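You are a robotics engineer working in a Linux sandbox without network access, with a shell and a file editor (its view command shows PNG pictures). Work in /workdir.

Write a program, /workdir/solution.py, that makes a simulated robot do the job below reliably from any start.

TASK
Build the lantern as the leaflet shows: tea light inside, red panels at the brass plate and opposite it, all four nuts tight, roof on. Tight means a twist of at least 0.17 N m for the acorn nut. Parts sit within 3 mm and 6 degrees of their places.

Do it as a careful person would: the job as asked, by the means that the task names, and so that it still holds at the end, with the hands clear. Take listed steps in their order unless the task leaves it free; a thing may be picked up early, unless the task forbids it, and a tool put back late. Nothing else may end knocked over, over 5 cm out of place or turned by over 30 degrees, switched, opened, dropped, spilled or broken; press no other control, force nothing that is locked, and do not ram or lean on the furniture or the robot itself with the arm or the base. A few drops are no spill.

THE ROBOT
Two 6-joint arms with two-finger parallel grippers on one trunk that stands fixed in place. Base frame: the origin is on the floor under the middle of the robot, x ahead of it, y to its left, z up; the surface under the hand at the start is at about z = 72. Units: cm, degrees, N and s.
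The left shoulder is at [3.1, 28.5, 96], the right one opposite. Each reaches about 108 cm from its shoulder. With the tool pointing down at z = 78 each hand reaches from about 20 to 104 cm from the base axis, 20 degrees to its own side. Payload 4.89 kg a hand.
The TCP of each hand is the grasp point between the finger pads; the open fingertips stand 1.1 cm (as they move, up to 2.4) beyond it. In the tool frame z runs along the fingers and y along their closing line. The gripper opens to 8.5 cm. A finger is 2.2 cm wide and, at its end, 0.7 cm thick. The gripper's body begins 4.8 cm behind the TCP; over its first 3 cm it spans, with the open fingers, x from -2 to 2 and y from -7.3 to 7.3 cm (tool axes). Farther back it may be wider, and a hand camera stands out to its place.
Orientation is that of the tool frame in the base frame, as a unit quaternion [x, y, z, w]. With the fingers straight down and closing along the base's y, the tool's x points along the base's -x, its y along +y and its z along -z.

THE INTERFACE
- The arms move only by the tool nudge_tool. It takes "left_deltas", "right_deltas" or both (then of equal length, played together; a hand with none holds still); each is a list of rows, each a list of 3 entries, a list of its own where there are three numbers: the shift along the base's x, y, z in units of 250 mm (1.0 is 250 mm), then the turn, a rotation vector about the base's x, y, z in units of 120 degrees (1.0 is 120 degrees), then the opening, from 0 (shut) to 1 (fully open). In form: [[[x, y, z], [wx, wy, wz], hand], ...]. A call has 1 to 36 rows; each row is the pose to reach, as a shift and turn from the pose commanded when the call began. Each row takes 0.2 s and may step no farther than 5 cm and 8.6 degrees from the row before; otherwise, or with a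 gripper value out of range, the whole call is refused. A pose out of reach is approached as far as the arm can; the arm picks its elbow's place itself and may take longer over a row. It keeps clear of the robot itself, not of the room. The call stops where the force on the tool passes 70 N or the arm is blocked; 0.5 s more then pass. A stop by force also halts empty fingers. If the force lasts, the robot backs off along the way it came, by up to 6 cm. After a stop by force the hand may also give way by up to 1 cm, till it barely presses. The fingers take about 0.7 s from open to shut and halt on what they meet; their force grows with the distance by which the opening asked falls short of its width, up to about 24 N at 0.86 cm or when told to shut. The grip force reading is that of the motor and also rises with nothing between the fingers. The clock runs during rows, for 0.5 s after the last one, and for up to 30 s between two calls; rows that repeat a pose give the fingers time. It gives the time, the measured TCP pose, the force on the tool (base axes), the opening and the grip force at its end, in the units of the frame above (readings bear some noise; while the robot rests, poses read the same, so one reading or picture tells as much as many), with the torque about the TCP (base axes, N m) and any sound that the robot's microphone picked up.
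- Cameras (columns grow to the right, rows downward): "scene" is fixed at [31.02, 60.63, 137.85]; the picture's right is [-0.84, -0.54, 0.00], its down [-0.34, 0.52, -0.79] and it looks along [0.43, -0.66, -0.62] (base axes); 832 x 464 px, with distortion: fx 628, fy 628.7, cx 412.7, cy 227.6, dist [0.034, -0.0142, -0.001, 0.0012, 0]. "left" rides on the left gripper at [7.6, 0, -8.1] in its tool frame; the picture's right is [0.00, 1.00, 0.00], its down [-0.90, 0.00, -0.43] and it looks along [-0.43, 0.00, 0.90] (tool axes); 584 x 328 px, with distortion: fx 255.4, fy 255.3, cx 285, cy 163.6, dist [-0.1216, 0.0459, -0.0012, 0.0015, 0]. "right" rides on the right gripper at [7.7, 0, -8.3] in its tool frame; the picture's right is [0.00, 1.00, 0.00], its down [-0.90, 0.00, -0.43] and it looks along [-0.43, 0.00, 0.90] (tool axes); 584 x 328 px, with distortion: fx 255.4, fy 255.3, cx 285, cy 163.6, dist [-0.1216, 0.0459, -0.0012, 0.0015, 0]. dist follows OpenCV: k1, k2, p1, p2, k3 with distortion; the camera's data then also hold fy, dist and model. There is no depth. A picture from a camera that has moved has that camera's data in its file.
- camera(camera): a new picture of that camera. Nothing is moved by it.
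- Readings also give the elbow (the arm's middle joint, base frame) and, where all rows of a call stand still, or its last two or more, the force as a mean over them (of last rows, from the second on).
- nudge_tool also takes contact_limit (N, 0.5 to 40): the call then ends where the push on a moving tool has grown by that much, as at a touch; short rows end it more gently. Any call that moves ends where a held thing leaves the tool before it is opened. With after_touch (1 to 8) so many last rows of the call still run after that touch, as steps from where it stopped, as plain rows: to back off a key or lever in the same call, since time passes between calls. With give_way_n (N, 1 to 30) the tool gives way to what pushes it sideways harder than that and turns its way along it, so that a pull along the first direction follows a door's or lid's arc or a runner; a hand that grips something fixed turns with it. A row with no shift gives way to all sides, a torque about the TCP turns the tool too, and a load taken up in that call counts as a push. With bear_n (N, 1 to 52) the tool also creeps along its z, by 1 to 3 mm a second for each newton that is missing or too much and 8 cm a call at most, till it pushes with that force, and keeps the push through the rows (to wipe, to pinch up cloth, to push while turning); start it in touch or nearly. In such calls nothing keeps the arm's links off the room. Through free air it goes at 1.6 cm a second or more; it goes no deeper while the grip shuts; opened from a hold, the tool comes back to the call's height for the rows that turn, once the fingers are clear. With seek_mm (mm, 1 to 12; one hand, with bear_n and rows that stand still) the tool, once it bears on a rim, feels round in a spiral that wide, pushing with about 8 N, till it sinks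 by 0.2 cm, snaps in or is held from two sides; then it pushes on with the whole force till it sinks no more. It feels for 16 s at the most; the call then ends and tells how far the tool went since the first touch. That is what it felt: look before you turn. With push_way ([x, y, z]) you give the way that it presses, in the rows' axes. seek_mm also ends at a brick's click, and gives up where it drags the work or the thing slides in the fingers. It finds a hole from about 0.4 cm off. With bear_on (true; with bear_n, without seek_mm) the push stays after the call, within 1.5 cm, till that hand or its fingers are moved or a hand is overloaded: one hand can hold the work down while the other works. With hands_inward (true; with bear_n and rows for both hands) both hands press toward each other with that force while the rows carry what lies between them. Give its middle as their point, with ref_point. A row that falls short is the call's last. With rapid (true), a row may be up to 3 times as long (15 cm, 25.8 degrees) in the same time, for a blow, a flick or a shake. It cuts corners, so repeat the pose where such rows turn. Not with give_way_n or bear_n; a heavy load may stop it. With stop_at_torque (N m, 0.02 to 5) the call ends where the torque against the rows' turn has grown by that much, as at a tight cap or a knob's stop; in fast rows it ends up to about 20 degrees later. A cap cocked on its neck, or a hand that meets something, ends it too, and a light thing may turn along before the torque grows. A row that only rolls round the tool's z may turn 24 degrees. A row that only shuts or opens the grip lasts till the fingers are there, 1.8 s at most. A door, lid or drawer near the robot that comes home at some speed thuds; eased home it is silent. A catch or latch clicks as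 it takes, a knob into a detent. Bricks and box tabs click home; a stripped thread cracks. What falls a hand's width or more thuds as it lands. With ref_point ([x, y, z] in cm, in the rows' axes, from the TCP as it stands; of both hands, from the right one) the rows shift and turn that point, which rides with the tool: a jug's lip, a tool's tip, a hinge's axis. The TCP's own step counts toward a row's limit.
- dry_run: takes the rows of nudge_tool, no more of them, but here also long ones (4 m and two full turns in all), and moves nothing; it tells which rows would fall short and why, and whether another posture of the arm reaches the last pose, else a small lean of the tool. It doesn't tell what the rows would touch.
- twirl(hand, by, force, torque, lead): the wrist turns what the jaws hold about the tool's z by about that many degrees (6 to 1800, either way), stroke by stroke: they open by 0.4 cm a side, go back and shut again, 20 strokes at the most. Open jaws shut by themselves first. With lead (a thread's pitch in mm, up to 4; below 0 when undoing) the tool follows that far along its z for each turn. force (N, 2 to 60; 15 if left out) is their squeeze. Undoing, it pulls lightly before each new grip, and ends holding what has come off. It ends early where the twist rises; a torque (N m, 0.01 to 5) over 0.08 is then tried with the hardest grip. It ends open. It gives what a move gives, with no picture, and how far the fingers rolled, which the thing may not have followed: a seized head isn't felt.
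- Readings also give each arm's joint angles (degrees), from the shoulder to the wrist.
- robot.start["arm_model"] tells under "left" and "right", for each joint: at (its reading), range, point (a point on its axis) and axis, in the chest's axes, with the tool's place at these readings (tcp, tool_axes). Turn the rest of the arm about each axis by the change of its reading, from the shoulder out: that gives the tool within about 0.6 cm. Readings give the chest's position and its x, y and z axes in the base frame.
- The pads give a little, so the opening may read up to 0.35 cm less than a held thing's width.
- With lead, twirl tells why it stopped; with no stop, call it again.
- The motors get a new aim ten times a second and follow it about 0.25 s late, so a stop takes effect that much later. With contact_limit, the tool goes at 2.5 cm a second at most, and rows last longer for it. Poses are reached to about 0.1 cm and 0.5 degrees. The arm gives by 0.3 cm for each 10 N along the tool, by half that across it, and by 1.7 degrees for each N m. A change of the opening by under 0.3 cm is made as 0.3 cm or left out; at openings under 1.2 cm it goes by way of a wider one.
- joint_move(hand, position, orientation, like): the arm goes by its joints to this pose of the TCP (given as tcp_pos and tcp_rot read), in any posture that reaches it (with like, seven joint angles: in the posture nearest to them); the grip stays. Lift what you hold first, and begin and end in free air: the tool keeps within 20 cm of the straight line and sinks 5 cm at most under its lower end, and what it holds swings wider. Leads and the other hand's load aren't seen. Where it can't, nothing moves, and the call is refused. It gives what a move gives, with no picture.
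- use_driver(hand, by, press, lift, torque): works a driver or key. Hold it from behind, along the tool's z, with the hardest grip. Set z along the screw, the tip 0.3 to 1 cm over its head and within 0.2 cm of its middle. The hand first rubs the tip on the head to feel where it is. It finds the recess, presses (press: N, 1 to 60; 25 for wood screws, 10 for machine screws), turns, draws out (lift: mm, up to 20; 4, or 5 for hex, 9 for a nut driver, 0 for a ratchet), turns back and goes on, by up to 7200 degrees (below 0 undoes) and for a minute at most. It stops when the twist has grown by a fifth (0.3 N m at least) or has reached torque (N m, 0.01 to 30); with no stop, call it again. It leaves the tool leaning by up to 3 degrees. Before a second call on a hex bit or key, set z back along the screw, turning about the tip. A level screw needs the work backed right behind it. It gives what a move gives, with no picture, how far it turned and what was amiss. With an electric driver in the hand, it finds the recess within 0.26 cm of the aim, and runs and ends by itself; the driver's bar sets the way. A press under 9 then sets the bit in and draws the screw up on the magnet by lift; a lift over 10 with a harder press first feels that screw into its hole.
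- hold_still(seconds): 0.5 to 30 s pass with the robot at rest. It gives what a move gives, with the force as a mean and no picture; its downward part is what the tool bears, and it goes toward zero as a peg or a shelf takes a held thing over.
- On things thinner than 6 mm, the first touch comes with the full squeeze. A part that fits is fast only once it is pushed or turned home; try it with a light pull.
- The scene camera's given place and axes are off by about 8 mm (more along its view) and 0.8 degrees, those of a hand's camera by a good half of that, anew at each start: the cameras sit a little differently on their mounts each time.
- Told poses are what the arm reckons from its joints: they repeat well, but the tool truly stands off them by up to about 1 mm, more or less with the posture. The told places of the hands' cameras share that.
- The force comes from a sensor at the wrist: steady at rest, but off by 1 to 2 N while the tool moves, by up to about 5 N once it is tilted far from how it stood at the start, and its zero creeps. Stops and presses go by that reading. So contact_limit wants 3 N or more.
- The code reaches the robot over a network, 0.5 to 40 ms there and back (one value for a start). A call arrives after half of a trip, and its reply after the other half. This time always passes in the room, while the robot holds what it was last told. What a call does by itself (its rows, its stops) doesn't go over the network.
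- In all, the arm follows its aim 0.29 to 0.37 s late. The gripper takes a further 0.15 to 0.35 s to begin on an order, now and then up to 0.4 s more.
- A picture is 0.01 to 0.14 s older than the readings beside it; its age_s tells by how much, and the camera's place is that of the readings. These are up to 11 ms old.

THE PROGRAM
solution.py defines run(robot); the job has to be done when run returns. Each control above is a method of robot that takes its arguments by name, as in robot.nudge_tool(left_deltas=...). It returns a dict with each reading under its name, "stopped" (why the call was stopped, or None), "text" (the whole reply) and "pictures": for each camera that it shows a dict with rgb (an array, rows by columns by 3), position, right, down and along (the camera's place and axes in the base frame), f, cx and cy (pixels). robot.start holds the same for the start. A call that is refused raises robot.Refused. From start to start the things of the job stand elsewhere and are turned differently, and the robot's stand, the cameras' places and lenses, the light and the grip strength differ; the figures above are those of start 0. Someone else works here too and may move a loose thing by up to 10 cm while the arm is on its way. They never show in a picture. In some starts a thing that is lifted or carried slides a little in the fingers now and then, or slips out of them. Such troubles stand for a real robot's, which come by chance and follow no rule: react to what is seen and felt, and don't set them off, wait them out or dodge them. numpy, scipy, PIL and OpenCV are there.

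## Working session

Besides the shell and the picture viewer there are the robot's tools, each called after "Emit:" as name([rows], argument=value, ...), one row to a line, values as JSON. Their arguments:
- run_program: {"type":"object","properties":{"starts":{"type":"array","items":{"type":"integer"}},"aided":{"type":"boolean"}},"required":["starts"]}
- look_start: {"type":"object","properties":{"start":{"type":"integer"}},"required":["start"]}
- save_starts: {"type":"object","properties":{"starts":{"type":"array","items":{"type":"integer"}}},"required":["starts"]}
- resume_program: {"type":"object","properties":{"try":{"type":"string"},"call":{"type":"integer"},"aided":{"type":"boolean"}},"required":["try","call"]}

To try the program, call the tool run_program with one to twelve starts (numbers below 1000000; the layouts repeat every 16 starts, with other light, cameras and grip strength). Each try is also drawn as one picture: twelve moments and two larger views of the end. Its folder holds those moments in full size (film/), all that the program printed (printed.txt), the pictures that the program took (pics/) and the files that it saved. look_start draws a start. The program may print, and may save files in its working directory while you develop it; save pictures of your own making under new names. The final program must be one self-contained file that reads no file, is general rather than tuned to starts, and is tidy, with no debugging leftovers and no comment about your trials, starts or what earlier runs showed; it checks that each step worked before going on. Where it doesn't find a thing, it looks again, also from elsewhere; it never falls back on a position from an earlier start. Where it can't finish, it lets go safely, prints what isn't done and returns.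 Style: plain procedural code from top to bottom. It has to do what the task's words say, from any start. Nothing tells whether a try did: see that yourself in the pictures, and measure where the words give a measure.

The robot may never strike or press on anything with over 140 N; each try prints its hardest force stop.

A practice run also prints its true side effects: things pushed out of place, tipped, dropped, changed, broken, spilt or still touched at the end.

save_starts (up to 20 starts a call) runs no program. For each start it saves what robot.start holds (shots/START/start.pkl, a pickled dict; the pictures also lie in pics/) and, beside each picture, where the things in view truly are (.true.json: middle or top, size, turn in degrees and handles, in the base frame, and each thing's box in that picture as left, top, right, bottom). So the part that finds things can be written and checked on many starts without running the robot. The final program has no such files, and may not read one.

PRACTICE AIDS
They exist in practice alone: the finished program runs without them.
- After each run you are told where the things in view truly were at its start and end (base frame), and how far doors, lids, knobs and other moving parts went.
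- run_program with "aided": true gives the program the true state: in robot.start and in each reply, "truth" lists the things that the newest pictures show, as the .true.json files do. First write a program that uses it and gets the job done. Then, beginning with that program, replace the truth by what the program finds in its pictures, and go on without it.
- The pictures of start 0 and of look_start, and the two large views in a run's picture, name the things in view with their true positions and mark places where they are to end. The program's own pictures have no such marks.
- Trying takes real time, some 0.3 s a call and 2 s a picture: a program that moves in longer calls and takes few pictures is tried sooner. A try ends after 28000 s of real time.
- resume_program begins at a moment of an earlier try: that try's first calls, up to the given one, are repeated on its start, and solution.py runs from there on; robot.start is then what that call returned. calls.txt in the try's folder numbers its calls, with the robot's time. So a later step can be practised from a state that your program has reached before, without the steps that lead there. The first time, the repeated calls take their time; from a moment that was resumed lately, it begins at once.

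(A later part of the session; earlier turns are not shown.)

```bash
cd /workdir && cat src/a_head.py src/b_robot.py src/c_parts.py src/d_camera.py
```

```text
"""Builds the star and tree lantern.

Units are cm, degrees, N and N m. A pose is a 4x4 matrix in the robot's base frame. A part's own frame has
its origin in the middle of its foot and z pointing up. A box is a row of its centre, axes and half sizes.
"""
import contextlib
import itertools

import cv2
import numpy as np
from numpy.linalg import inv, norm
from scipy.ndimage import maximum_filter
from scipy.spatial.transform import Rotation

HANDS = ("left", "right")
OTHER = dict(zip(HANDS, HANDS[::-1]))
X, Y, Z = np.eye(3)

# What is known so far: the robot, its last reply, the openings asked for, the cameras' mounts and the things.
STATE = {}


class Trouble(Exception):
    """A step did not work."""


# ---------------------------------------------------------------------------------------------- geometry

def pose(place=(0, 0, 0), turn=(0, 0, 0)):
    matrix = np.eye(4)
    matrix[:3, :3] = cv2.Rodrigues(np.radians(np.asarray(turn, float)))[0]
    matrix[:3, 3] = place
    return matrix


def spin(degrees):
    return pose(turn=degrees * Z)


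def shifted(at, by):
    return pose(by) @ at


def placed(at, place):
    return shifted(at, place - at[:3, 3])


def apply(at, points):
    return np.asarray(points, float) @ at[:3, :3].T + at[:3, 3]


def turn_of(at):
    return Rotation.from_matrix(at[:3, :3]).as_rotvec(degrees=True)


def angle(a, b):
    return np.degrees(np.arctan2(norm(np.cross(a, b)), np.dot(a, b)))


def tilt_of(at):
    return angle(at[:3, 2], Z)


def yaw_of(at):
    return np.degrees(np.arctan2(at[1, 0] - at[0, 1], at[0, 0] + at[1, 1]))


def distance(a, b):
    return norm(a[:3, 3] - b[:3, 3])


def box(x, y, z):
    """The box that spans the given ranges."""
    spans = np.array([x, y, z], float)
    return np.concatenate([spans.mean(1), np.eye(3).ravel(), np.abs(spans[:, 1] - spans[:, 0]) / 2])[None]


def moved(at, boxes):
    axes = boxes[:, 3:12].reshape(-1, 3, 3) @ at[:3, :3].T
    return np.hstack([apply(at, boxes[:, :3]), axes.reshape(-1, 9), boxes[:, 12:]])


def gap(these, those):
    """The least distance between two sets of boxes, by separating axes; below 0 where they overlap."""
    apart = these[:, None, :3] - those[None, :, :3]
    near = norm(apart, axis=2) - norm(these[:, None, 12:], axis=2) - norm(those[None, :, 12:], axis=2) < 3
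    i, j = np.nonzero(near)
    if not len(i):
        return 3.0
    a, b = these[i, 3:12].reshape(-1, 3, 3), those[j, 3:12].reshape(-1, 3, 3)
    axes = np.concatenate([a, b, np.cross(a[:, :, None], b[:, None]).reshape(-1, 9, 3)], axis=1)
    lengths = norm(axes, axis=2)
    spread = (np.abs(axes @ a.transpose(0, 2, 1)) @ these[i, 12:, None]
              + np.abs(axes @ b.transpose(0, 2, 1)) @ those[j, 12:, None])
    gaps = (np.abs(axes @ apart[i, j][:, :, None]) - spread)[:, :, 0] / np.maximum(lengths, 1e-6)
    return min(3.0, np.where(lengths > 1e-3, gaps, -np.inf).max(axis=1).min())


def hidden(eye, points, boxes, slack=0.25):
    """Which points have a box between them and the eye."""
    rays, axes = points - eye, boxes[:, 3:12].reshape(-1, 3, 3)
    start, along = axes @ (eye - boxes[:, :3])[:, :, None], axes @ rays.T + 1e-12
    middle, half = -start / along, boxes[:, 12:, None] / np.abs(along)
    enter, leave = (middle - half).max(axis=1), (middle + half).min(axis=1)
    return ((enter < leave) & (leave > 0) & (enter < 1 - slack / norm(rays, axis=1))).any(axis=0)


# --------------------------------------------------------------------------------------------- the robot

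DOWN = pose(turn=180 * Y)
SHOULDERS = {"left": np.array([6.0, 42.0, 96.0]), "right": np.array([6.0, -42.0, 96.0])}
PARKED = {"left": pose((48, 45, 104)) @ DOWN, "right": pose((48, -45, 104)) @ DOWN}
FULL_OPENING = 8.5
LINK_RADIUS = 6.7


def tip_depth(opening):
    """How far the fingertips stand beyond the TCP."""
    return np.sqrt(5.6 ** 2 - (opening / 2 - 0.6) ** 2) - 3.2


def hand_boxes(opening):
    """The fingers, the gripper's body, the camera and the wrist, in the tool's frame."""
    tip, inner = tip_depth(opening), opening / 2
    boxes = [box((-1.9, 1.9), (-4.0, 4.0), (-10.3, -4.8)), box((-3.8, 3.8), (-3.8, 3.8), (-19, -10.2)),
             box((-5.6, -3.5), (-1.7, 1.7), (-12.4, -7.9)), box((3.7, 10.0), (-1.3, 1.3), (-12.6, -8.4)),
             box((-6, 6), (-6, 6), (-31, -19))]
    for side in (-1, 1):
        boxes += [box((-1.1, 1.1), (side * inner, side * (inner + 0.8)), (tip - 2.0, tip)),
                  box((-1.15, 1.15), (side * inner, side * (inner + 1.35)), (tip - 4.0, tip - 2.0)),
                  box((-1.4, 1.4), (side * inner, side * (inner + 2.9)), (tip - 5.6, tip - 4.0)),
                  box((-1.9, 1.9), (side * 0.8 * inner, side * min(inner + 4.4, 7.2)), (-7.5, tip - 5.6)),
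                  box((-1.0, 1.0), (side * 3, side * 7.2), (-9.5, -5.5))]
    return np.vstack(boxes)


def lean_and_yaw(tool):
    """A tool's orientation as a lean from pointing straight down (rotation vector) and a turn about that."""
    axis = np.cross(-Z, tool[:3, 2])
    lean = axis / max(norm(axis), 1e-9) * angle(-Z, tool[:3, 2])
    return lean, yaw_of(pose(turn=-lean) @ tool @ DOWN)


def tool_pose(place, yaw=0.0, lean=(0, 0, 0)):
    return pose(place, lean) @ spin(yaw) @ DOWN


def arm_links(hand, tool):
    """For a pose of the tool: the arm's heading, and from the shoulder its forearm's end, its bend and its wrist."""
    wrist, offset = apply(tool, -24.2 * Z) - SHOULDERS[hand], 13.4 if hand == "left" else -13.4
    heading = np.arctan2(wrist[1], wrist[0]) + np.arcsin(offset / max(norm(wrist[:2]), 14))
    ahead, across = np.array([np.cos(heading), np.sin(heading), 0]), np.array([-np.sin(heading), np.cos(heading), 0])
    link = np.cross(tool[:3, 2], across)
    bend = wrist - 10 * link / norm(link)
    return ahead, bend + offset * across, bend, wrist


def spare_reach(hand, tool):
    """How much farther the arm could stretch, fold or bend at this pose; below 0 if it can't take the pose."""
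    lean, yaw = lean_and_yaw(tool)
    _, forearm_end, bend, wrist = arm_links(hand, tool)
    to_other_arm = norm((SHOULDERS[hand] + wrist - PARKED[OTHER[hand]][:3, 3])[:2])
    spare_turn = min(56 - norm(lean), 136 - abs(yaw), 160 - angle(bend - wrist, tool[:3, 0]))
    return min(81 - norm(forearm_end), norm(wrist[:2]) - 28, to_other_arm - 22, spare_turn / 2)


def clearance(hand, tool, shape, others):
    """How far some boxes that ride on the tool, and the arm's links behind them, stay from other boxes."""
    ahead, forearm_end, bend, wrist = arm_links(hand, tool)
    span = min(norm(forearm_end), 81.6)
    rise = np.arctan2(forearm_end[2], forearm_end @ ahead) + np.arccos((span ** 2 + 270) / (85 * span))
    elbow = 42.5 * (np.cos(rise) * ahead + np.sin(rise) * Z)
    points = SHOULDERS[hand] + np.vstack([np.linspace(forearm_end, elbow, 12), np.linspace(bend, wrist, 4),
                                          np.linspace(1.2 * forearm_end - 0.2 * bend, bend, 7)])
    local = others[:, 3:12].reshape(-1, 3, 3) @ (points.T - others[:, :3, None])
    links = norm(np.maximum(np.abs(local) - others[:, 12:, None], 0), axis=1).min() - LINK_RADIUS
    return min(links, gap(moved(tool, shape), others))


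def reading(hand, name):
    return np.array(STATE["reply"][f"{hand}_{name}"], float)


def tool_of(hand):
    return pose(reading(hand, "tcp_pos"), Rotation.from_quat(reading(hand, "tcp_rot")).as_rotvec(degrees=True))


def between(start, goal, step):
    """Poses from start to goal; the wrist never winds through its stop."""
    (lean, yaw), (goal_lean, goal_yaw) = lean_and_yaw(start), lean_and_yaw(goal)
    count = int(max(distance(start, goal) / step, np.hypot(norm(goal_lean - lean), goal_yaw - yaw) / 7.5)) + 1
    return [tool_pose(start[:3, 3] + s * (goal[:3, 3] - start[:3, 3]), yaw + s * (goal_yaw - yaw),
                      lean + s * (goal_lean - lean)) for s in np.arange(1, count + 1) / count]


def follow(hand, path, opening=None, rest=0, **options):
    """Plays a list of tool poses. Returns why the arm stopped early, or None."""
    if opening is not None:
        STATE["opening"][hand] = min(opening, FULL_OPENING)
    path = list(path) + [path[-1]] * rest
    start = tool_of(hand)
    while path:
        count = next((i for i, at in enumerate(path[:36]) if norm(turn_of(at @ inv(start))) > 160), 36)
        rows = [[list((at[:3, 3] - start[:3, 3]) / 25), list(turn_of(at @ inv(start)) / 120),
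                 STATE["opening"][hand] / FULL_OPENING] for at in path[:count]]
        try:
            STATE["reply"] = STATE["robot"].nudge_tool(**{f"{hand}_deltas": rows}, **options)
        except STATE["robot"].Refused as refusal:
            raise Trouble(f"a move was refused ({refusal})") from refusal
        if STATE["reply"]["stopped"]:
            return STATE["reply"]["stopped"]
        if "leant on" in STATE["reply"]["text"]:
            return "the arm touched something"
        start, path = path[:count][-1], path[count:]
    return None


def move(hand, *goals, step=4.0, **options):
    stations = [tool_of(hand), *goals]
    return follow(hand, [at for a, b in zip(stations, goals) for at in between(a, b, step)], **options)


def shift(hand, by, **options):
    return move(hand, shifted(tool_of(hand), by), **options)


def set_opening(hand, opening):
    follow(hand, [tool_of(hand)], opening)
    return float(reading(hand, "opening"))


# --------------------------------------------------------------------------------------------- the parts

CORNERS = np.array([(1, 1), (-1, 1), (-1, -1), (1, -1)], float)
RODS = 4.8 * CORNERS
NO_BOXES = np.zeros((0, 15))


def flat(outline, z):
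    return np.column_stack([outline, np.full(len(outline), z)])


def circle(radius, count=24):
    turns = np.arange(count) * 2 * np.pi / count
    return radius * np.column_stack([np.cos(turns), np.sin(turns)])


def prism(outline, low, high):
    return np.vstack([flat(outline, low), flat(outline, high)])


def lathe(*profile):
    return np.vstack([flat(circle(radius), z) for radius, z in profile])


def column(half, low, high, at=(0, 0)):
    return box((at[0] - half, at[0] + half), (at[1] - half, at[1] + half), (low, high))


def drum(radius, low, high):
    bar = box((-radius, radius), (-0.38 * radius, 0.38 * radius), (low, high))
    return np.vstack([moved(spin(turn), bar) for turn in (0, 45, 90, 135)])


def four_times(boxes):
    return np.vstack([moved(spin(turn), boxes) for turn in (0, 90, 180, 270)])


def panel(colour, half_motif):
    motif = np.array(half_motif + [(-x, z) for x, z in half_motif[::-1] if x])
    return {"hulls": [(prism(CORNERS * (4.15, 0.15), 0, 8.9), colour)],
            "loops": [(np.insert(motif, 1, 0.15 * side, axis=1), side * Y, colour, -1) for side in (-1, 1)],
            "boxes": box((-4.15, 4.15), (-0.15, 0.15), (0, 8.9)), "shades": NO_BOXES, "middle": 4.45, "period": 180}


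FRAME_BARS = four_times(box((3, 6.5), (-6.5, 6.5), (0, 0.8)))
GROOVE = np.array([(1, 0.2, 9.6), (1, -0.2, 9.6), (1, -0.2, 0), (1, 0.2, 0)])
ACORN = lathe((0.8, 0), (1.2, 0.4), (1.2, 1.2), (1.11, 1.66), (0.85, 2.05), (0.46, 2.31), (0, 2.4))

# A part is seen by the edges of convex hulls and of flat loops. A loop faces one way and has its colour inside (1)
# or around it (-1). The boxes enclose the part, and the shades hide its own edges. The part looks the same after
# a turn by its period, which is 0 if it is round.
PARTS = {
    "base": {
        "hulls": [(prism(6.5 * CORNERS, 0, 1.8), "walnut")]
        + [(prism(rod + circle(0.3, 12), 11.3, 12.3), "steel") for rod in RODS],
        "loops": [], "boxes": column(6.5, 0, 1.8), "middle": 0.9, "period": 90,
        "shades": four_times(np.vstack([box((6.5, 7.8), (-3.1, 3.1), (0, 1.15)), column(0.3, 1.8, 11, RODS[0])]))},
    "tea light": {
        "hulls": [(lathe((1.83, 0), (1.85, 1.85)), "white"), (lathe((0.25, 2), (0.4, 2.7), (0.06, 3.7)), "amber")],
        "loops": [], "boxes": np.vstack([drum(1.85, 0, 1.85), column(0.35, 1.85, 3.7)]),
        "shades": np.vstack([drum(1.6, 0.1, 1.75), column(0.22, 1.85, 3.4)]), "middle": 0.95, "period": 0},
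    "post": {
        "hulls": [(prism(CORNERS, 0, 9.6), "wood")],
        "loops": [(flat(outline, z), side * Z, "dark", 1) for z, side in ((0, -1), (9.6, 1))
                  for outline in [circle(0.37)] + [0.2 * CORNERS + 0.8 * way for way in circle(1, 4)]]
        + [(apply(spin(turn), GROOVE), apply(spin(turn), X), "dark", 1) for turn in (0, 90, 180, 270)],
        "boxes": column(1, 0, 9.6), "shades": NO_BOXES, "middle": 4.8, "period": 90},
    "red panel": panel("red", [(0, 7.48), (0.79, 5.57), (2.85, 5.41), (1.28, 4.06), (1.76, 2.05), (0, 3.13)]),
    "green panel": panel("green", [(0, 7.6), (1.25, 5.82), (0.62, 5.82), (1.85, 4.17), (1.05, 4.17), (2.5, 2.35),
                                   (0.42, 2.35), (0.42, 1.4)]),
    "frame": {
        "hulls": [(prism(6.5 * CORNERS, 0, 0.8), "walnut")],
        "loops": [(flat(3 * CORNERS, z), side * Z, "walnut", -1) for z in (0, 0.8) for side in (-1, 1)]
        + [(flat(rod + circle(0.38), z), side * Z, "dark", 1) for rod in RODS for z, side in ((0, -1), (0.8, 1))],
        "boxes": FRAME_BARS, "shades": FRAME_BARS, "middle": 0.4, "period": 90},
    "nut": {
        "hulls": [(ACORN, "brass")],
        "loops": [(flat(circle(0.33), 0), -Z, "dark", 1)],
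        "boxes": np.vstack([drum(1.2, 0.3, 1.7), drum(0.8, 0, 2.3)]), "shades": NO_BOXES, "middle": 1.2, "period": 0},
    "roof": {
        "hulls": [(np.vstack([prism(3.5 * CORNERS, 0.55, 0.85), flat(0.4 * CORNERS, 3)]), "red"),
                  (lathe((0.87, 3.55), (0.87, 4.9)), "wood")],
        "loops": [], "shades": np.vstack([column(2.0, 0, 1.7), column(0.55, 1.7, 4.8)]), "middle": 1.2, "period": 90,
        "boxes": np.vstack([column(2.9, 0, 0.55), column(3.5, 0.55, 1.1), column(2.4, 1.1, 2), column(1.1, 2, 2.8),
                            drum(0.87, 2.8, 4.9)])},
}

# Where the parts belong, in the leaflet's order and in the frame of the base, whose brass plate is on its -x side.
SLOTS = {
    "tea light": [pose(1.2 * Z)],
    "post": [pose((*rod, 1.2)) for rod in RODS],
    "red panel": [spin(turn) @ pose((0, 4.8, 1.8)) for turn in (90, 270)],
    "green panel": [spin(turn) @ pose((0, 4.8, 1.8)) for turn in (0, 180)],
    "frame": [pose(10.8 * Z)],
    "nut": [pose((*rod, 11.6)) for rod in RODS],
    "roof": [pose(11.05 * Z)],
}

# The work board with its holders and what stands round it, seen from the middle of the base's foot.
ROWS = (-7, -1, 5, 11)
PINS = np.vstack([column(0.3, 0, 1.7, (x, 15)) for x in ROWS] + [column(0.3, 1.8, 12.3, rod) for rod in RODS])
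HOLDERS = np.vstack(
    [four_times(box((6.5, 7.7), (-3, 3), (0, 1)))]
    + [box((x + 0.2 * side, x + 1.2 * side), (23, 30), (0, 1.2)) for x in ROWS for side in (-1, 1)]
    + [box((x - 0.6, x + 0.6), (-34.6, -19.4), (0, 1.2)) for x in (2.3, 11.7)])
TABLE, BOARD = box((-39, 45), (-48, 70), (-9, -0.9)), box((-12.1, 15.9), (-36, 36), (-5, 0))
LEAFLET, LAUNDRY = moved(pose(19.6 * X, 30 * Y), box((0, 8), (-21, 21), (-2, 30))), box((-16, 30), (38.5, 70), (-1, 6))
BENCH = np.vstack([TABLE, BOARD, LEAFLET, LAUNDRY, PARTS["base"]["boxes"], HOLDERS])


def middle_of(kind, at):
    return apply(at, PARTS[kind]["middle"] * Z)


def foot_of(kind, at):
    """The height of a part's lowest point."""
    return min(apply(at, corners)[:, 2].min() for corners, _ in PARTS[kind]["hulls"] + [([0 * Z], None)])


def boxes_of(thing):
    return moved(thing["at"], PARTS[thing["kind"]]["boxes"])


def at_the_lantern(thing):
    """Whether a thing is on, in or over the base."""
    return gap(boxes_of(thing), moved(STATE["bench"], column(6.5, 0, 30))) < 0.2


def other_things(but=None):
    return np.vstack([NO_BOXES] + [boxes_of(thing) for thing in STATE["things"] if thing is not but])


def obstacles(but=None, pins=True, giver=True):
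    """The boxes of the bench, of all known things but one, and of a hand that holds something out."""
    boxes = [moved(STATE["bench"], np.vstack([BENCH, PINS]) if pins else BENCH)]
    if giver and STATE["giver"]:
        boxes.append(moved(tool_of(STATE["giver"]), hand_boxes(reading(STATE["giver"], "opening"))))
    return np.vstack(boxes + [other_things(but)])


# ---------------------------------------------------------------------------------------------- pictures

def take_view(hand):
    """A picture of a hand's camera, with all that is needed to use it later."""
    picture = STATE["robot"].camera(camera=hand)["pictures"][hand]
    told = pose(picture["position"])
    told[:3, :3] = Rotation.from_matrix(np.array([picture[k] for k in ("right", "down", "along")]).T).as_matrix()
    return {"hand": hand, "told": told, "tool": tool_of(hand), "opening": float(reading(hand, "opening")),
            "rgb": cv2.GaussianBlur(np.asarray(picture["rgb"], np.float32), (0, 0), 0.7),
            "focal": np.array([picture["f"], picture.get("fy", picture["f"])]),
            "middle": np.array([picture["cx"], picture["cy"]]),
            "dist": np.array(picture.get("dist", np.zeros(5)), float), "maps": {}}


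def camera_of(view):
    return view["told"] @ STATE["mount_error"][view["hand"]]


def project(view, points):
    local = apply(inv(camera_of(view)), points)
    x, y = np.clip(local[:, :2] / np.maximum(local[:, 2:], 1e-3), -2, 2).T
    k1, k2, p1, p2, k3 = view["dist"]
    r2 = x * x + y * y
    gain = 1 + r2 * (k1 + r2 * (k2 + r2 * k3))
    return np.stack([x * gain + 2 * p1 * x * y + p2 * (r2 + 2 * x * x),
                     y * gain + p1 * (r2 + 2 * y * y) + 2 * p2 * x * y], axis=1) * view["focal"] + view["middle"]


def sample(image, pixels):
    """The image's values at an array of pixels (rows by columns by 2)."""
    return cv2.remap(image, pixels.astype(np.float32), None, cv2.INTER_LINEAR, borderMode=cv2.BORDER_REPLICATE)


def in_sight(view, points, blockers):
    pixels = project(view, points)
    inside = ((pixels > 3) & (pixels < np.array(view["rgb"].shape[1::-1]) - 4)).all(axis=1)
    fingers = moved(view["tool"], hand_boxes(view["opening"])[5:]) + 0.06 * (np.arange(15) >= 12)
    return inside & ~hidden(camera_of(view)[:3, 3], points, np.vstack([blockers, fingers]))


def ramp(values, zero, one):
    return np.clip((values - zero) / (one - zero), 0, 1)


def colour_map(view, colour):
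    """How much each pixel looks like a colour, judged against the pine board in the same camera."""
    if colour not in view["maps"]:
        red, green, blue = np.log((view["rgb"] + 6) / (STATE["pine"][view["hand"]] + 6)).transpose(2, 0, 1)
        warm, yellow = red - green, green - blue
        rules = {
            "walnut": [(green, -0.15, -0.45), (warm - 0.6 * yellow, 0.0, 0.1), (yellow, 0.35, 0.2), (warm, 0.55, 0.4)],
            "wood": [(warm + yellow, 0.1, 0.4), (yellow, 0.05, 0.25), (yellow - 2 * warm, 0.4, 0.15)],
            "brass": [(yellow - 1.6 * warm, 0.1, 0.35), (yellow, 0.05, 0.3), (warm, -0.25, -0.12)],
            "amber": [(yellow, 0.1, 0.45), (warm, -0.2, -0.05)],
            "white": [(yellow, -0.02, -0.1), (warm, -0.25, -0.15), (warm, 0.03, -0.03), (green, -0.75, -0.45)],
            "red": [(warm - yellow, 0.3, 0.65)],
            "green": [(yellow - warm, 0.35, 0.65), (warm, -0.15, -0.35), (yellow, -0.05, 0.1)],
            "steel": [(warm + yellow, -0.08, -0.22), (warm, -0.3, -0.22)],
            "dark": [(green, -0.8, -1.6)],
        }
        view["maps"][colour] = np.prod([ramp(*rule) for rule in rules[colour]], axis=0).astype(np.float32)
    return view["maps"][colour]
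```

```bash
cd /workdir && cat src/e_fit.py src/f_search.py src/h_look.py
```

```text
# ------------------------------------------------------------------------------- fitting parts to pictures

def edge_points(view, kind, at, blockers):
    """Points on a part's visible edges: for each colour their places on the part and their ways outward."""
    part, eye = PARTS[kind], apply(inv(at), camera_of(view)[:3, 3])
    lines = []
    for corners, colour in part["hulls"]:
        order = cv2.convexHull(project(view, apply(at, corners)).astype(np.float32), returnPoints=False)
        lines.append((corners[order[:, 0]], colour, 1))
    for corners, facing, colour, side in part["loops"]:
        if angle(facing, eye - corners.mean(axis=0)) < 72:
            lines.append((corners, colour, side))
    found = []
    for corners, colour, side in lines:
        corners = np.vstack([corners, corners[:1]])
        pixels = project(view, apply(at, corners))
        lengths = np.concatenate([[0], np.cumsum(norm(np.diff(pixels, axis=0), axis=1))])
        count = int(min(lengths[-1] / 3, 140)) if lengths[-1] > 15 else 0
        marks = (np.arange(count) + 0.5) * lengths[-1] / count
        points, ahead = (np.column_stack([np.interp(m, lengths, c) for c in corners.T]) for m in (marks, marks + 0.3))
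        way = project(view, apply(at, ahead)) - project(view, apply(at, points))
        side = side * np.sign(cv2.contourArea(pixels.astype(np.float32), oriented=True))
        outward = side * way[:, ::-1] * (1, -1) / (norm(way, axis=1, keepdims=True) + 1e-9)
        found.append((points, outward, np.full(count, colour)))
    points, outward, colours = (np.concatenate(column) for column in zip(*found))
    seen = in_sight(view, apply(at, points), np.vstack([blockers, moved(at, part["shades"])]))
    return points[seen], outward[seen], colours[seen]


def find_edges(view, pixels, outward, colours, reach):
    """How far outward from each pixel its colour ends, and how clearly."""
    steps = np.arange(-reach - 3, reach + 4)
    grid = pixels[:, None] + steps[:, None] * outward[:, None]
    rgb, share = sample(view["rgb"], grid), np.zeros(grid.shape[:2])
    for colour in set(colours):
        share[colours == colour] = sample(colour_map(view, colour), grid[colours == colour])
    slope = norm(rgb[:, 2:] - rgb[:, :-2], axis=2)[:, 1:-1]
    clear = np.clip(share[:, :-4] - share[:, 4:], 0, 1) * np.minimum(slope / 12, 1)
    best = 1 + (slope ** 0.5 * clear / (1 + (steps[2:-2] / reach) ** 2))[:, 1:-1].argmax(axis=1)
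    before, peak, after = (slope[np.arange(len(best)), best + k] for k in (-1, 0, 1))
    between_steps = np.clip((after - before) / np.maximum(2 * (2 * peak - before - after), 1e-3), -1, 1)
    return steps[2:-2][best] + between_steps, clear[np.arange(len(best)), best]


def fit(kind, guess, views, blockers=NO_BOXES, play=(2, 2, 2, 30, 30, 30), reaches=(8, 6, 4, 3, 2, 2), pivot=None,
        mount=False):
    """Fits a part's edges to pictures. It may shift and turn by about its play, along and round the pivot's axes.

    With mount, the camera's place on the hand is fitted too. Returns the pose and the share of the edges seen.
    """
    pivot = pose(middle_of(kind, guess)) if pivot is None else pivot
    spread = np.maximum([*play, 0.4] + [1, 1, 1, 1.5, 1.5, 1.5] * mount, 1e-3)
    values, share = np.zeros(len(spread)), 0.0

    def settle(values):
        if mount:
            STATE["mount_error"][views[0]["hand"]] = pose(values[7:10], values[10:])
        return pivot @ pose(values[:3], values[3:6]) @ inv(pivot) @ guess

    def misses(values):
        at = settle(values)
        return np.concatenate([((project(view, apply(at, points)) - edges) * outward).sum(axis=1) + values[6]
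                               for view, points, outward, edges, _ in matches])

    for reach in reaches:
        at, matches = settle(values), []
        for view in views:
            points, outward, colours = edge_points(view, kind, at, blockers)
            if len(points):
                pixels = project(view, apply(at, points))
                offsets, clear = find_edges(view, pixels, outward, colours, reach)
                matches.append((view, points, outward, pixels + offsets[:, None] * outward, clear))
        if not matches:
            return guess, 0.0
        clear, miss = np.concatenate([match[4] for match in matches]), misses(values)
        slopes = np.column_stack([(misses(values + step) - miss) / 1e-3 for step in 1e-3 * np.eye(len(values))])
        for scale in reach * np.array([0.7, 0.4, 0.25]):
            weights = 0.5 * clear / (1 + (miss / scale) ** 2) ** 2
            step = -np.linalg.solve(slopes.T * weights @ slopes + np.diag(spread ** -2.0),
                                    slopes.T @ (weights * miss) + values / spread ** 2)
            values, miss = values + step, miss + slopes @ step
        share = np.sum(np.minimum(2 * clear, 1) / (1 + (miss / 1.2) ** 4)) / (len(miss) + 8)
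    return settle(values), share


# ------------------------------------------------------------------------------------- searching for parts

CELL, MARGIN = 0.5, 18
REGION = ((-47, 31), (-55, 49), (-3, 17))
FLOORS = np.array([-0.9, 0, 1.2, 1.8, 10.8, 11.6, 12.3])


def colour_volume(views, colour, known):
    """For each cell of the space over the bench, how well the pictures agree that it has a colour.

    The fingers and the known boxes are left out of the pictures.
    """
    cells = np.stack(np.meshgrid(*(np.arange(*span, CELL) for span in REGION), indexing="ij"), axis=-1)
    sums = 0
    for view in views:
        clear = np.pad(np.ones(np.array(view["rgb"].shape[:2]) - 2, np.float32), 1)
        for row in np.vstack([known, moved(view["tool"], hand_boxes(view["opening"])[5:])]):
            corners = row[:3] + prism(CORNERS, -1, 1) * (row[12:] + 0.15) @ row[3:12].reshape(3, 3)
            cv2.fillConvexPoly(clear, cv2.convexHull(project(view, corners).astype(np.int32)), 0)
        if "cells" not in view:
            view["cells"] = project(view, apply(STATE["bench"], cells.reshape(-1, 3))).astype(np.float32)
        image = np.dstack([clear * colour_map(view, colour), clear])
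        sums = sums + sample(image, view["cells"].reshape(len(cells), -1, 2))
    return (sums[..., 0] / np.maximum(sums[..., 1], 1.6)).reshape(cells.shape[:3]) ** 2


def attitudes(kind, upright):
    """The ways a part may be turned, as closely spaced as its size and shape call for."""
    period, length = PARTS[kind]["period"], np.ptp(PARTS[kind]["hulls"][0][0], axis=0).max()
    step = 90 / round(length / 1.6)
    turns = [spin(turn) for turn in np.arange(0, period or 1, step * 0.7)]
    if upright or kind == "nut":
        return turns
    ways = [spin(heading) @ pose(turn=tilt * X) for tilt in np.arange(0, 181 if kind == "roof" else 91, step)
            for heading in np.linspace(0, 360, 1 + int(360 / step * np.sin(np.radians(tilt))), endpoint=False)]
    if "panel" in kind:
        return [way @ turn @ pose(turn=90 * X) for way in ways for turn in turns[:len(turns) // 2:2]]
    return [way @ turn for way in ways for turn in (turns[:1] if kind == "post" else turns[::2])]


def likely_poses(kind, views, upright, count):
    """Poses at which a part would rest, be filled with its colour and have none of it round it."""
    corners, colour = PARTS[kind]["hulls"][0]
    fixed = {"base": NO_BOXES, "frame": PARTS["base"]["boxes"]}.get(kind, HOLDERS)
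    known = np.vstack([moved(STATE["bench"], fixed), other_things()])
    volume, half = colour_volume(views, colour, known), np.ptp(corners, axis=0) / 2
    volume = np.ascontiguousarray(volume.transpose(2, 0, 1))
    grid = np.array(list(itertools.product((-1, -0.4, 0.4, 1), (-1, -0.4, 0.4, 1), (-1, 0, 1))))
    inner, outer = grid * half * 0.7, grid[np.abs(grid).max(axis=1) == 1] * (half + 0.9)
    if kind == "frame":
        window = np.abs(inner).max(axis=1) < 3
        inner, outer = inner[~window], np.vstack([outer, inner[window]])
    lifts = [pose((floor - foot_of(kind, turn)) * Z) @ turn
             for turn in attitudes(kind, upright) for floor in FLOORS[:3 if upright and kind != "nut" else None]]
    rows, columns = np.array(volume.shape[1:]) - 2 * MARGIN
    best, which = np.zeros((rows, columns), np.float32), np.zeros((rows, columns), int)
    for index, lift in enumerate(lifts):
        score = 0
        for points, weight in ((inner, 1.0), (outer, -0.8)):
            cells = apply(placed(lift, middle_of(kind, lift)[2] * Z), points) - REGION[2][0] * Z
            cells = np.clip(np.round(cells / CELL) + (MARGIN, MARGIN, 0), 0, (2 * MARGIN, 2 * MARGIN, len(volume) - 1))
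            score += weight / len(points) * sum(volume[k, i:i + rows, j:j + columns] for i, j, k in cells.astype(int))
        which[score > best], best = index, np.maximum(score, best)
    peaks = np.argwhere((best == maximum_filter(best, 5)) & (best > 0.08))
    poses = []
    for cell in sorted(map(tuple, peaks), key=lambda cell: -best[cell]):
        lift, place = lifts[which[cell]], np.array(REGION)[:2, 0] + np.add(cell, MARGIN) * CELL
        at = STATE["bench"] @ shifted(lift, [*(place - middle_of(kind, lift)[:2]), 0])
        if len(poses) < count and (kind == "base" or fits_in(kind, at, 1.3)):
            poses.append(at)
    return poses


def fits_in(kind, at, slack, thing=None):
    """Whether a part could rest there: it is next to something, and not inside it."""
    taken = any(norm(middle_of(kind, at) - middle_of(other["kind"], other["at"])) < 1.5
                and (other["kind"] == kind or "panel" in kind and "panel" in other["kind"])
                for other in STATE["things"] if other is not thing)
    return not taken and -slack < gap(moved(at, PARTS[kind]["boxes"]), obstacles(thing, pins=False)) < 1.5


def look_alikes(kind, at):
    """Poses that a part's rough shape doesn't tell from this one."""
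    middle = pose(PARTS[kind]["middle"] * Z)
    turns = {"tea light": [180 * X], "post": [30 * Z, 60 * Z], "roof": [30 * Z, 60 * Z], "frame": [], "nut": []}
    return [at] + [at @ middle @ pose(turn=turn) @ inv(middle) for turn in turns.get(kind, [90 * Y, 180 * Y, 270 * Y])]


def any_way_up(kind, at):
    """The poses of a round part with its middle in the same place."""
    return [pose(middle_of(kind, at), heading * Z) @ pose(turn=tilt * X) @ pose(-PARTS[kind]["middle"] * Z)
            for tilt, count in ((0, 1), (45, 6), (90, 10), (125, 8), (180, 1)) if not PARTS[kind]["period"]
            for heading in np.arange(count) * 360 / count]


def levelled(kind, at):
    """The poses near this one that have a face flat on a floor."""
    upward = at[:3, :3] @ (at[2, 0], at[2, 1], 0) / max(norm(at[2, :2]), 1e-9)
    rims = [np.cos(tilt) * at[:3, 2] + np.sin(tilt) * upward for tilt in np.radians([0, 45, 90, 123, 180])]
    face = max(np.vstack([at[:3, :3].T, -at[:3, :3].T]) if PARTS[kind]["period"] else rims, key=lambda way: way[2])
    axis, middle = np.cross(face, Z), middle_of(kind, at)
    level = pose(middle, axis / max(norm(axis), 1e-9) * angle(face, Z)) @ shifted(at, -middle)
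    return [shifted(level, drop * Z) for drop in FLOORS + STATE["bench"][2, 3] - foot_of(kind, level)
            if angle(face, Z) < 20 and abs(drop) < 1.1]


def best_fit(kind, guesses, views, thing=None):
    """The best pose that a part can take near any of the guesses; one that is level or in its place is preferred."""
    blockers = obstacles(thing)[2:]
    results = sorted((fit(kind, at, views, blockers) for at in guesses), key=lambda result: -result[1])
    for level in [level for at, _ in results[:2] for level in levelled(kind, at)]:
        at, share = fit(kind, level, views, blockers, (2, 2, 0.03, 0, 0, 30), (5, 3, 2, 2))
        results.append((at, share + 0.045))
    for slot in SLOTS[kind] if "base" in STATE else ():
        seat = STATE["base"] @ slot
        if norm(middle_of(kind, seat) - middle_of(kind, results[0][0])) < 1.3:
            at, share = fit(kind, seat, views, blockers, (0.1, 0.1, 0.3 if kind == "nut" else 0.03, 1, 1, 2), (3, 2, 2))
            results.append((at, share + 0.06))
    possible = [result for result in results if fits_in(kind, result[0], 0.8, thing)]
    return max(possible, key=lambda result: result[1], default=(guesses[0], 0.0))


def missing(kind):
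    return len(SLOTS[kind]) - sum(thing["kind"] == kind for thing in STATE["things"])


def search(kind, views, upright, former):
    """Adds the parts of a kind that the pictures show to the known things, the clearest first."""
    while missing(kind):
        guesses = likely_poses(kind, views, upright, 4) + [thing["at"] for thing in former if thing["kind"] == kind]
        found = [best_fit(kind, look_alikes(kind, at), views) for at in guesses if fits_in(kind, at, 1.3)]
        at, share = max(found, key=lambda result: result[1], default=(None, 0))
        if share < (0.5 if upright else 0.42):
            return
        STATE["things"].append({"kind": kind, "at": at, "slot": None})


# ------------------------------------------------------------------------------------------ looking round

MOUNT = pose((7.68, 0, -8.33), -25.45 * Y) @ spin(90)


def free_the_bench_for(hand):
    other = OTHER[hand]
    if other != STATE["giver"] and distance(tool_of(other), PARKED[other]) > 2:
        travel(other, PARKED[other])


def look_from(hand, tool):
    free_the_bench_for(hand)
    if STATE["opening"][hand] < FULL_OPENING and gap(moved(tool_of(hand), hand_boxes(FULL_OPENING)), obstacles()) > 0.5:
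        set_opening(hand, FULL_OPENING)
    travel(hand, tool)
    if STATE["opening"][hand] < FULL_OPENING:
        set_opening(hand, FULL_OPENING)
    return take_view(hand)


def aimed_at(point, away, yaw, lean):
    """The tool's pose that has a point in the clear part of the picture, so far away."""
    tool = tool_pose((0, 0, 0), yaw, lean)
    return shifted(tool, point - apply(tool @ MOUNT, away * np.array([0, -0.17, 0.985])))


def vantages(hand, points, away, count, thing=None):
    """Reachable poses that show some points well and from as different sides as can be."""
    middle, others, everything, options = points.mean(axis=0), obstacles(thing), obstacles(), []
    for yaw, sideways, forward in itertools.product((0, -45, 45, -90, 90), (0, -20, 20), (0, -18, -35, 18)):
        tool = aimed_at(middle, away, yaw, (sideways, forward, 0))
        cost, eye = effort(hand, tool), (tool @ MOUNT)[:3, 3]
        if cost < np.inf and clearance(hand, tool, hand_boxes(FULL_OPENING), everything) > 2:
            cost += 12 * hidden(eye, points, others[2:], 0.6).mean() + whim(0.5)
            if thing is not None and "panel" in thing["kind"]:
                cost += max(0, 45 - abs(90 - angle(eye - middle, thing["at"][:3, 1]))) / 3
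            options.append((cost, tool, eye - middle))
    chosen = []

    def worth(option):
        apart = [angle(option[2], other[2]) + norm(turn_of(option[1] @ inv(other[1]))) / 4 for other in chosen]
        return min(apart + [60]) / 8 - option[0]

    while options and len(chosen) < count:
        chosen.append(options.pop(max(range(len(options)), key=lambda i: worth(options[i]))))
    return sorted((option[1] for option in chosen), key=lambda tool: lean_and_yaw(tool)[1])


def overview(hand, stations):
    """Pictures of spots of the bench, given as x, y, the distance and the tool's yaw for the left hand."""
    side, views = 1 if hand == "left" else -1, []
    for x, y, away, yaw in stations:
        point = apply(STATE["bench"], (x, side * y, 0))
        tools = (aimed_at(point, away, side * yaw, forward * Y) for forward in (0, -10, -20, -30, -40))
        views += [look_from(hand, tool) for tool in itertools.islice((t for t in tools if spare_reach(hand, t) > 0), 1)]
    return views


def learn_pine(view):
    """Takes the colour of the pine board, the largest bright and warm thing in a picture, as the camera's measure."""
    pixels = view["rgb"].reshape(-1, 3) + 1
    warm, yellow = np.log(pixels[:, 0] / pixels[:, 1]), np.log(pixels[:, 1] / pixels[:, 2])
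    pixels = pixels[(warm > 0) & (warm < 0.3) & (yellow > 0.12) & (yellow < 0.42) & (warm + yellow > 0.2)]
    STATE["pine"][view["hand"]] = np.median(pixels[pixels[:, 1] > 0.72 * np.percentile(pixels[:, 1], 90)], axis=0)


def colour_share(views, colour, points):
    """How much of a colour the pictures show at some points."""
    shares = [sample(colour_map(view, colour), project(view, points)[None])[0][in_sight(view, points, NO_BOXES)]
              for view in views]
    return np.mean(np.concatenate(shares + [[0]]))


def find_base():
    """Finds the base roughly, and tells it from the frame by its solid middle. Returns the pictures."""
    rounds = ([(-10, 8, 44, 0), (2, -8, 44, 0), (6, 12, 44, 0)],
              [(-20, 0, 48, 0), (10, -20, 46, 30), (10, 25, 46, -30)])
    views, middle = [], flat(circle(2), 1.8)
    for stations in rounds:
        views += overview("right", stations)
        learn_pine(views[0])
        found = [fit("base", at, views, play=(2, 2, 2, 0, 0, 10), reaches=(12, 8, 6, 4, 3, 3))
                 for at in likely_poses("base", views, True, 5)]
        for at, share in sorted(found, key=lambda result: -result[1]):
            if share > 0.3 and colour_share(views, "walnut", apply(at, middle)) > 0.6:
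                STATE["bench"] = at @ spin(-90 * round(yaw_of(at) / 90))
                return views
    raise Trouble("the lantern's base is not to be seen")


def calibrate(hand, views):
    """Finds how a camera truly sits on its hand, and where the base stands, from pictures of the base."""
    outline = apply(STATE["bench"], np.vstack([flat(6.6 * CORNERS, 1.9), flat(RODS, 12.4)]))
    for away in (27, 31):
        views = views + [look_from(hand, tool) for tool in vantages(hand, outline - 3 * Z, away, 7)]
        STATE["mount_error"][hand] = np.eye(4)
        at, share = fit("base", STATE["bench"], views, play=(2, 2, 1, 0, 0, 5), reaches=(18, 14, 10, 7, 5, 3, 2, 2),
                        mount=True)
        if share > 0.55:
            STATE["bench"] = at
            return views
    raise Trouble(f"the {hand} camera's pictures of the base don't agree")


def find_brass_plate(views):
    sides = [STATE["bench"] @ spin(turn) for turn in (0, 90, 180, 270)]
    plate = flat([(-5.95, y) for y in np.linspace(-1.5, 1.5, 7)], 1.8)
    shares = [colour_share(views, "brass", apply(at, plate)) for at in sides]
    if max(shares) < 0.25:
        raise Trouble("the brass plate is not to be seen")
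    STATE["base"] = sides[np.argmax(shares)]


def follow_base(views):
    """Where the pictures show that the base has moved, the board and the parts in the lantern have moved with it."""
    blockers = other_things()
    stayed = fit("base", STATE["base"], views, blockers, (0.05, 0.05, 0.01, 0, 0, 0.3), (3, 2))[1]
    at, share = fit("base", STATE["base"], views, blockers, (2, 2, 0.01, 0, 0, 8), (16, 12, 8, 5, 3, 2, 2))
    if share > max(stayed + 0.1, 0.3):
        change = at @ inv(STATE["base"])
        STATE["base"], STATE["bench"] = at, change @ STATE["bench"]
        for thing in STATE["things"]:
            thing["at"] = change @ thing["at"]
        for view in views:
            view.pop("cells", None)


def survey(needed):
    """Finds all loose things anew. Where one of the needed kind is missing, it looks again from elsewhere."""
    rounds = ([(-22, 14, 36, 0), (-8, 30, 36, 0), (2, 22, 34, 70), (6, 16, 34, 0), (2, 12, 36, -60)],
              [(-28, 30, 30, 40), (-28, 4, 30, -40), (-6, 36, 28, -50), (10, 30, 28, 0), (14, 8, 28, -70),
               (0, 0, 30, 80)])
    views, former = [], [thing for thing in STATE["things"] if thing["slot"] is None]
    for stations in rounds:
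        views += overview("left", stations) + overview("right", stations)
        STATE["things"] = [thing for thing in STATE["things"] if thing["slot"] is not None]
        follow_base(views)
        for upright in (True, False):
            for kind in ("frame", "roof", "red panel", "green panel", "post", "tea light", "nut"):
                search(kind, views, upright, former)
        if not missing(needed):
            return


def inspect(thing):
    """Fits a thing to close pictures, and returns these."""
    kind, at = thing["kind"], thing["at"]
    corners = PARTS[kind]["hulls"][0][0]
    points = apply(at, corners[corners[:, 2] > 0.3])
    if "panel" in kind or kind == "post":
        points += middle_of(kind, at) - points.mean(axis=0)
    hand = min(HANDS, key=lambda hand: norm(points[0] - SHOULDERS[hand]) - 8 * (hand == STATE["hand"]))
    away = 15 + 0.9 * np.ptp(corners, axis=0).max()
    for farther in (0, 4, 8):
        tools = vantages(hand, points, away + farther, 3 if kind == "nut" else 2, thing)
        if len(tools) > 1:
            views = [look_from(hand, tool) for tool in tools]
            at, share = best_fit(kind, look_alikes(kind, at) + any_way_up(kind, at), views, thing)
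            if share > 0.4:
                thing["at"], STATE["hand"] = at, hand
                return views
            break
    raise Trouble(f"the {kind} is not where it was")
```

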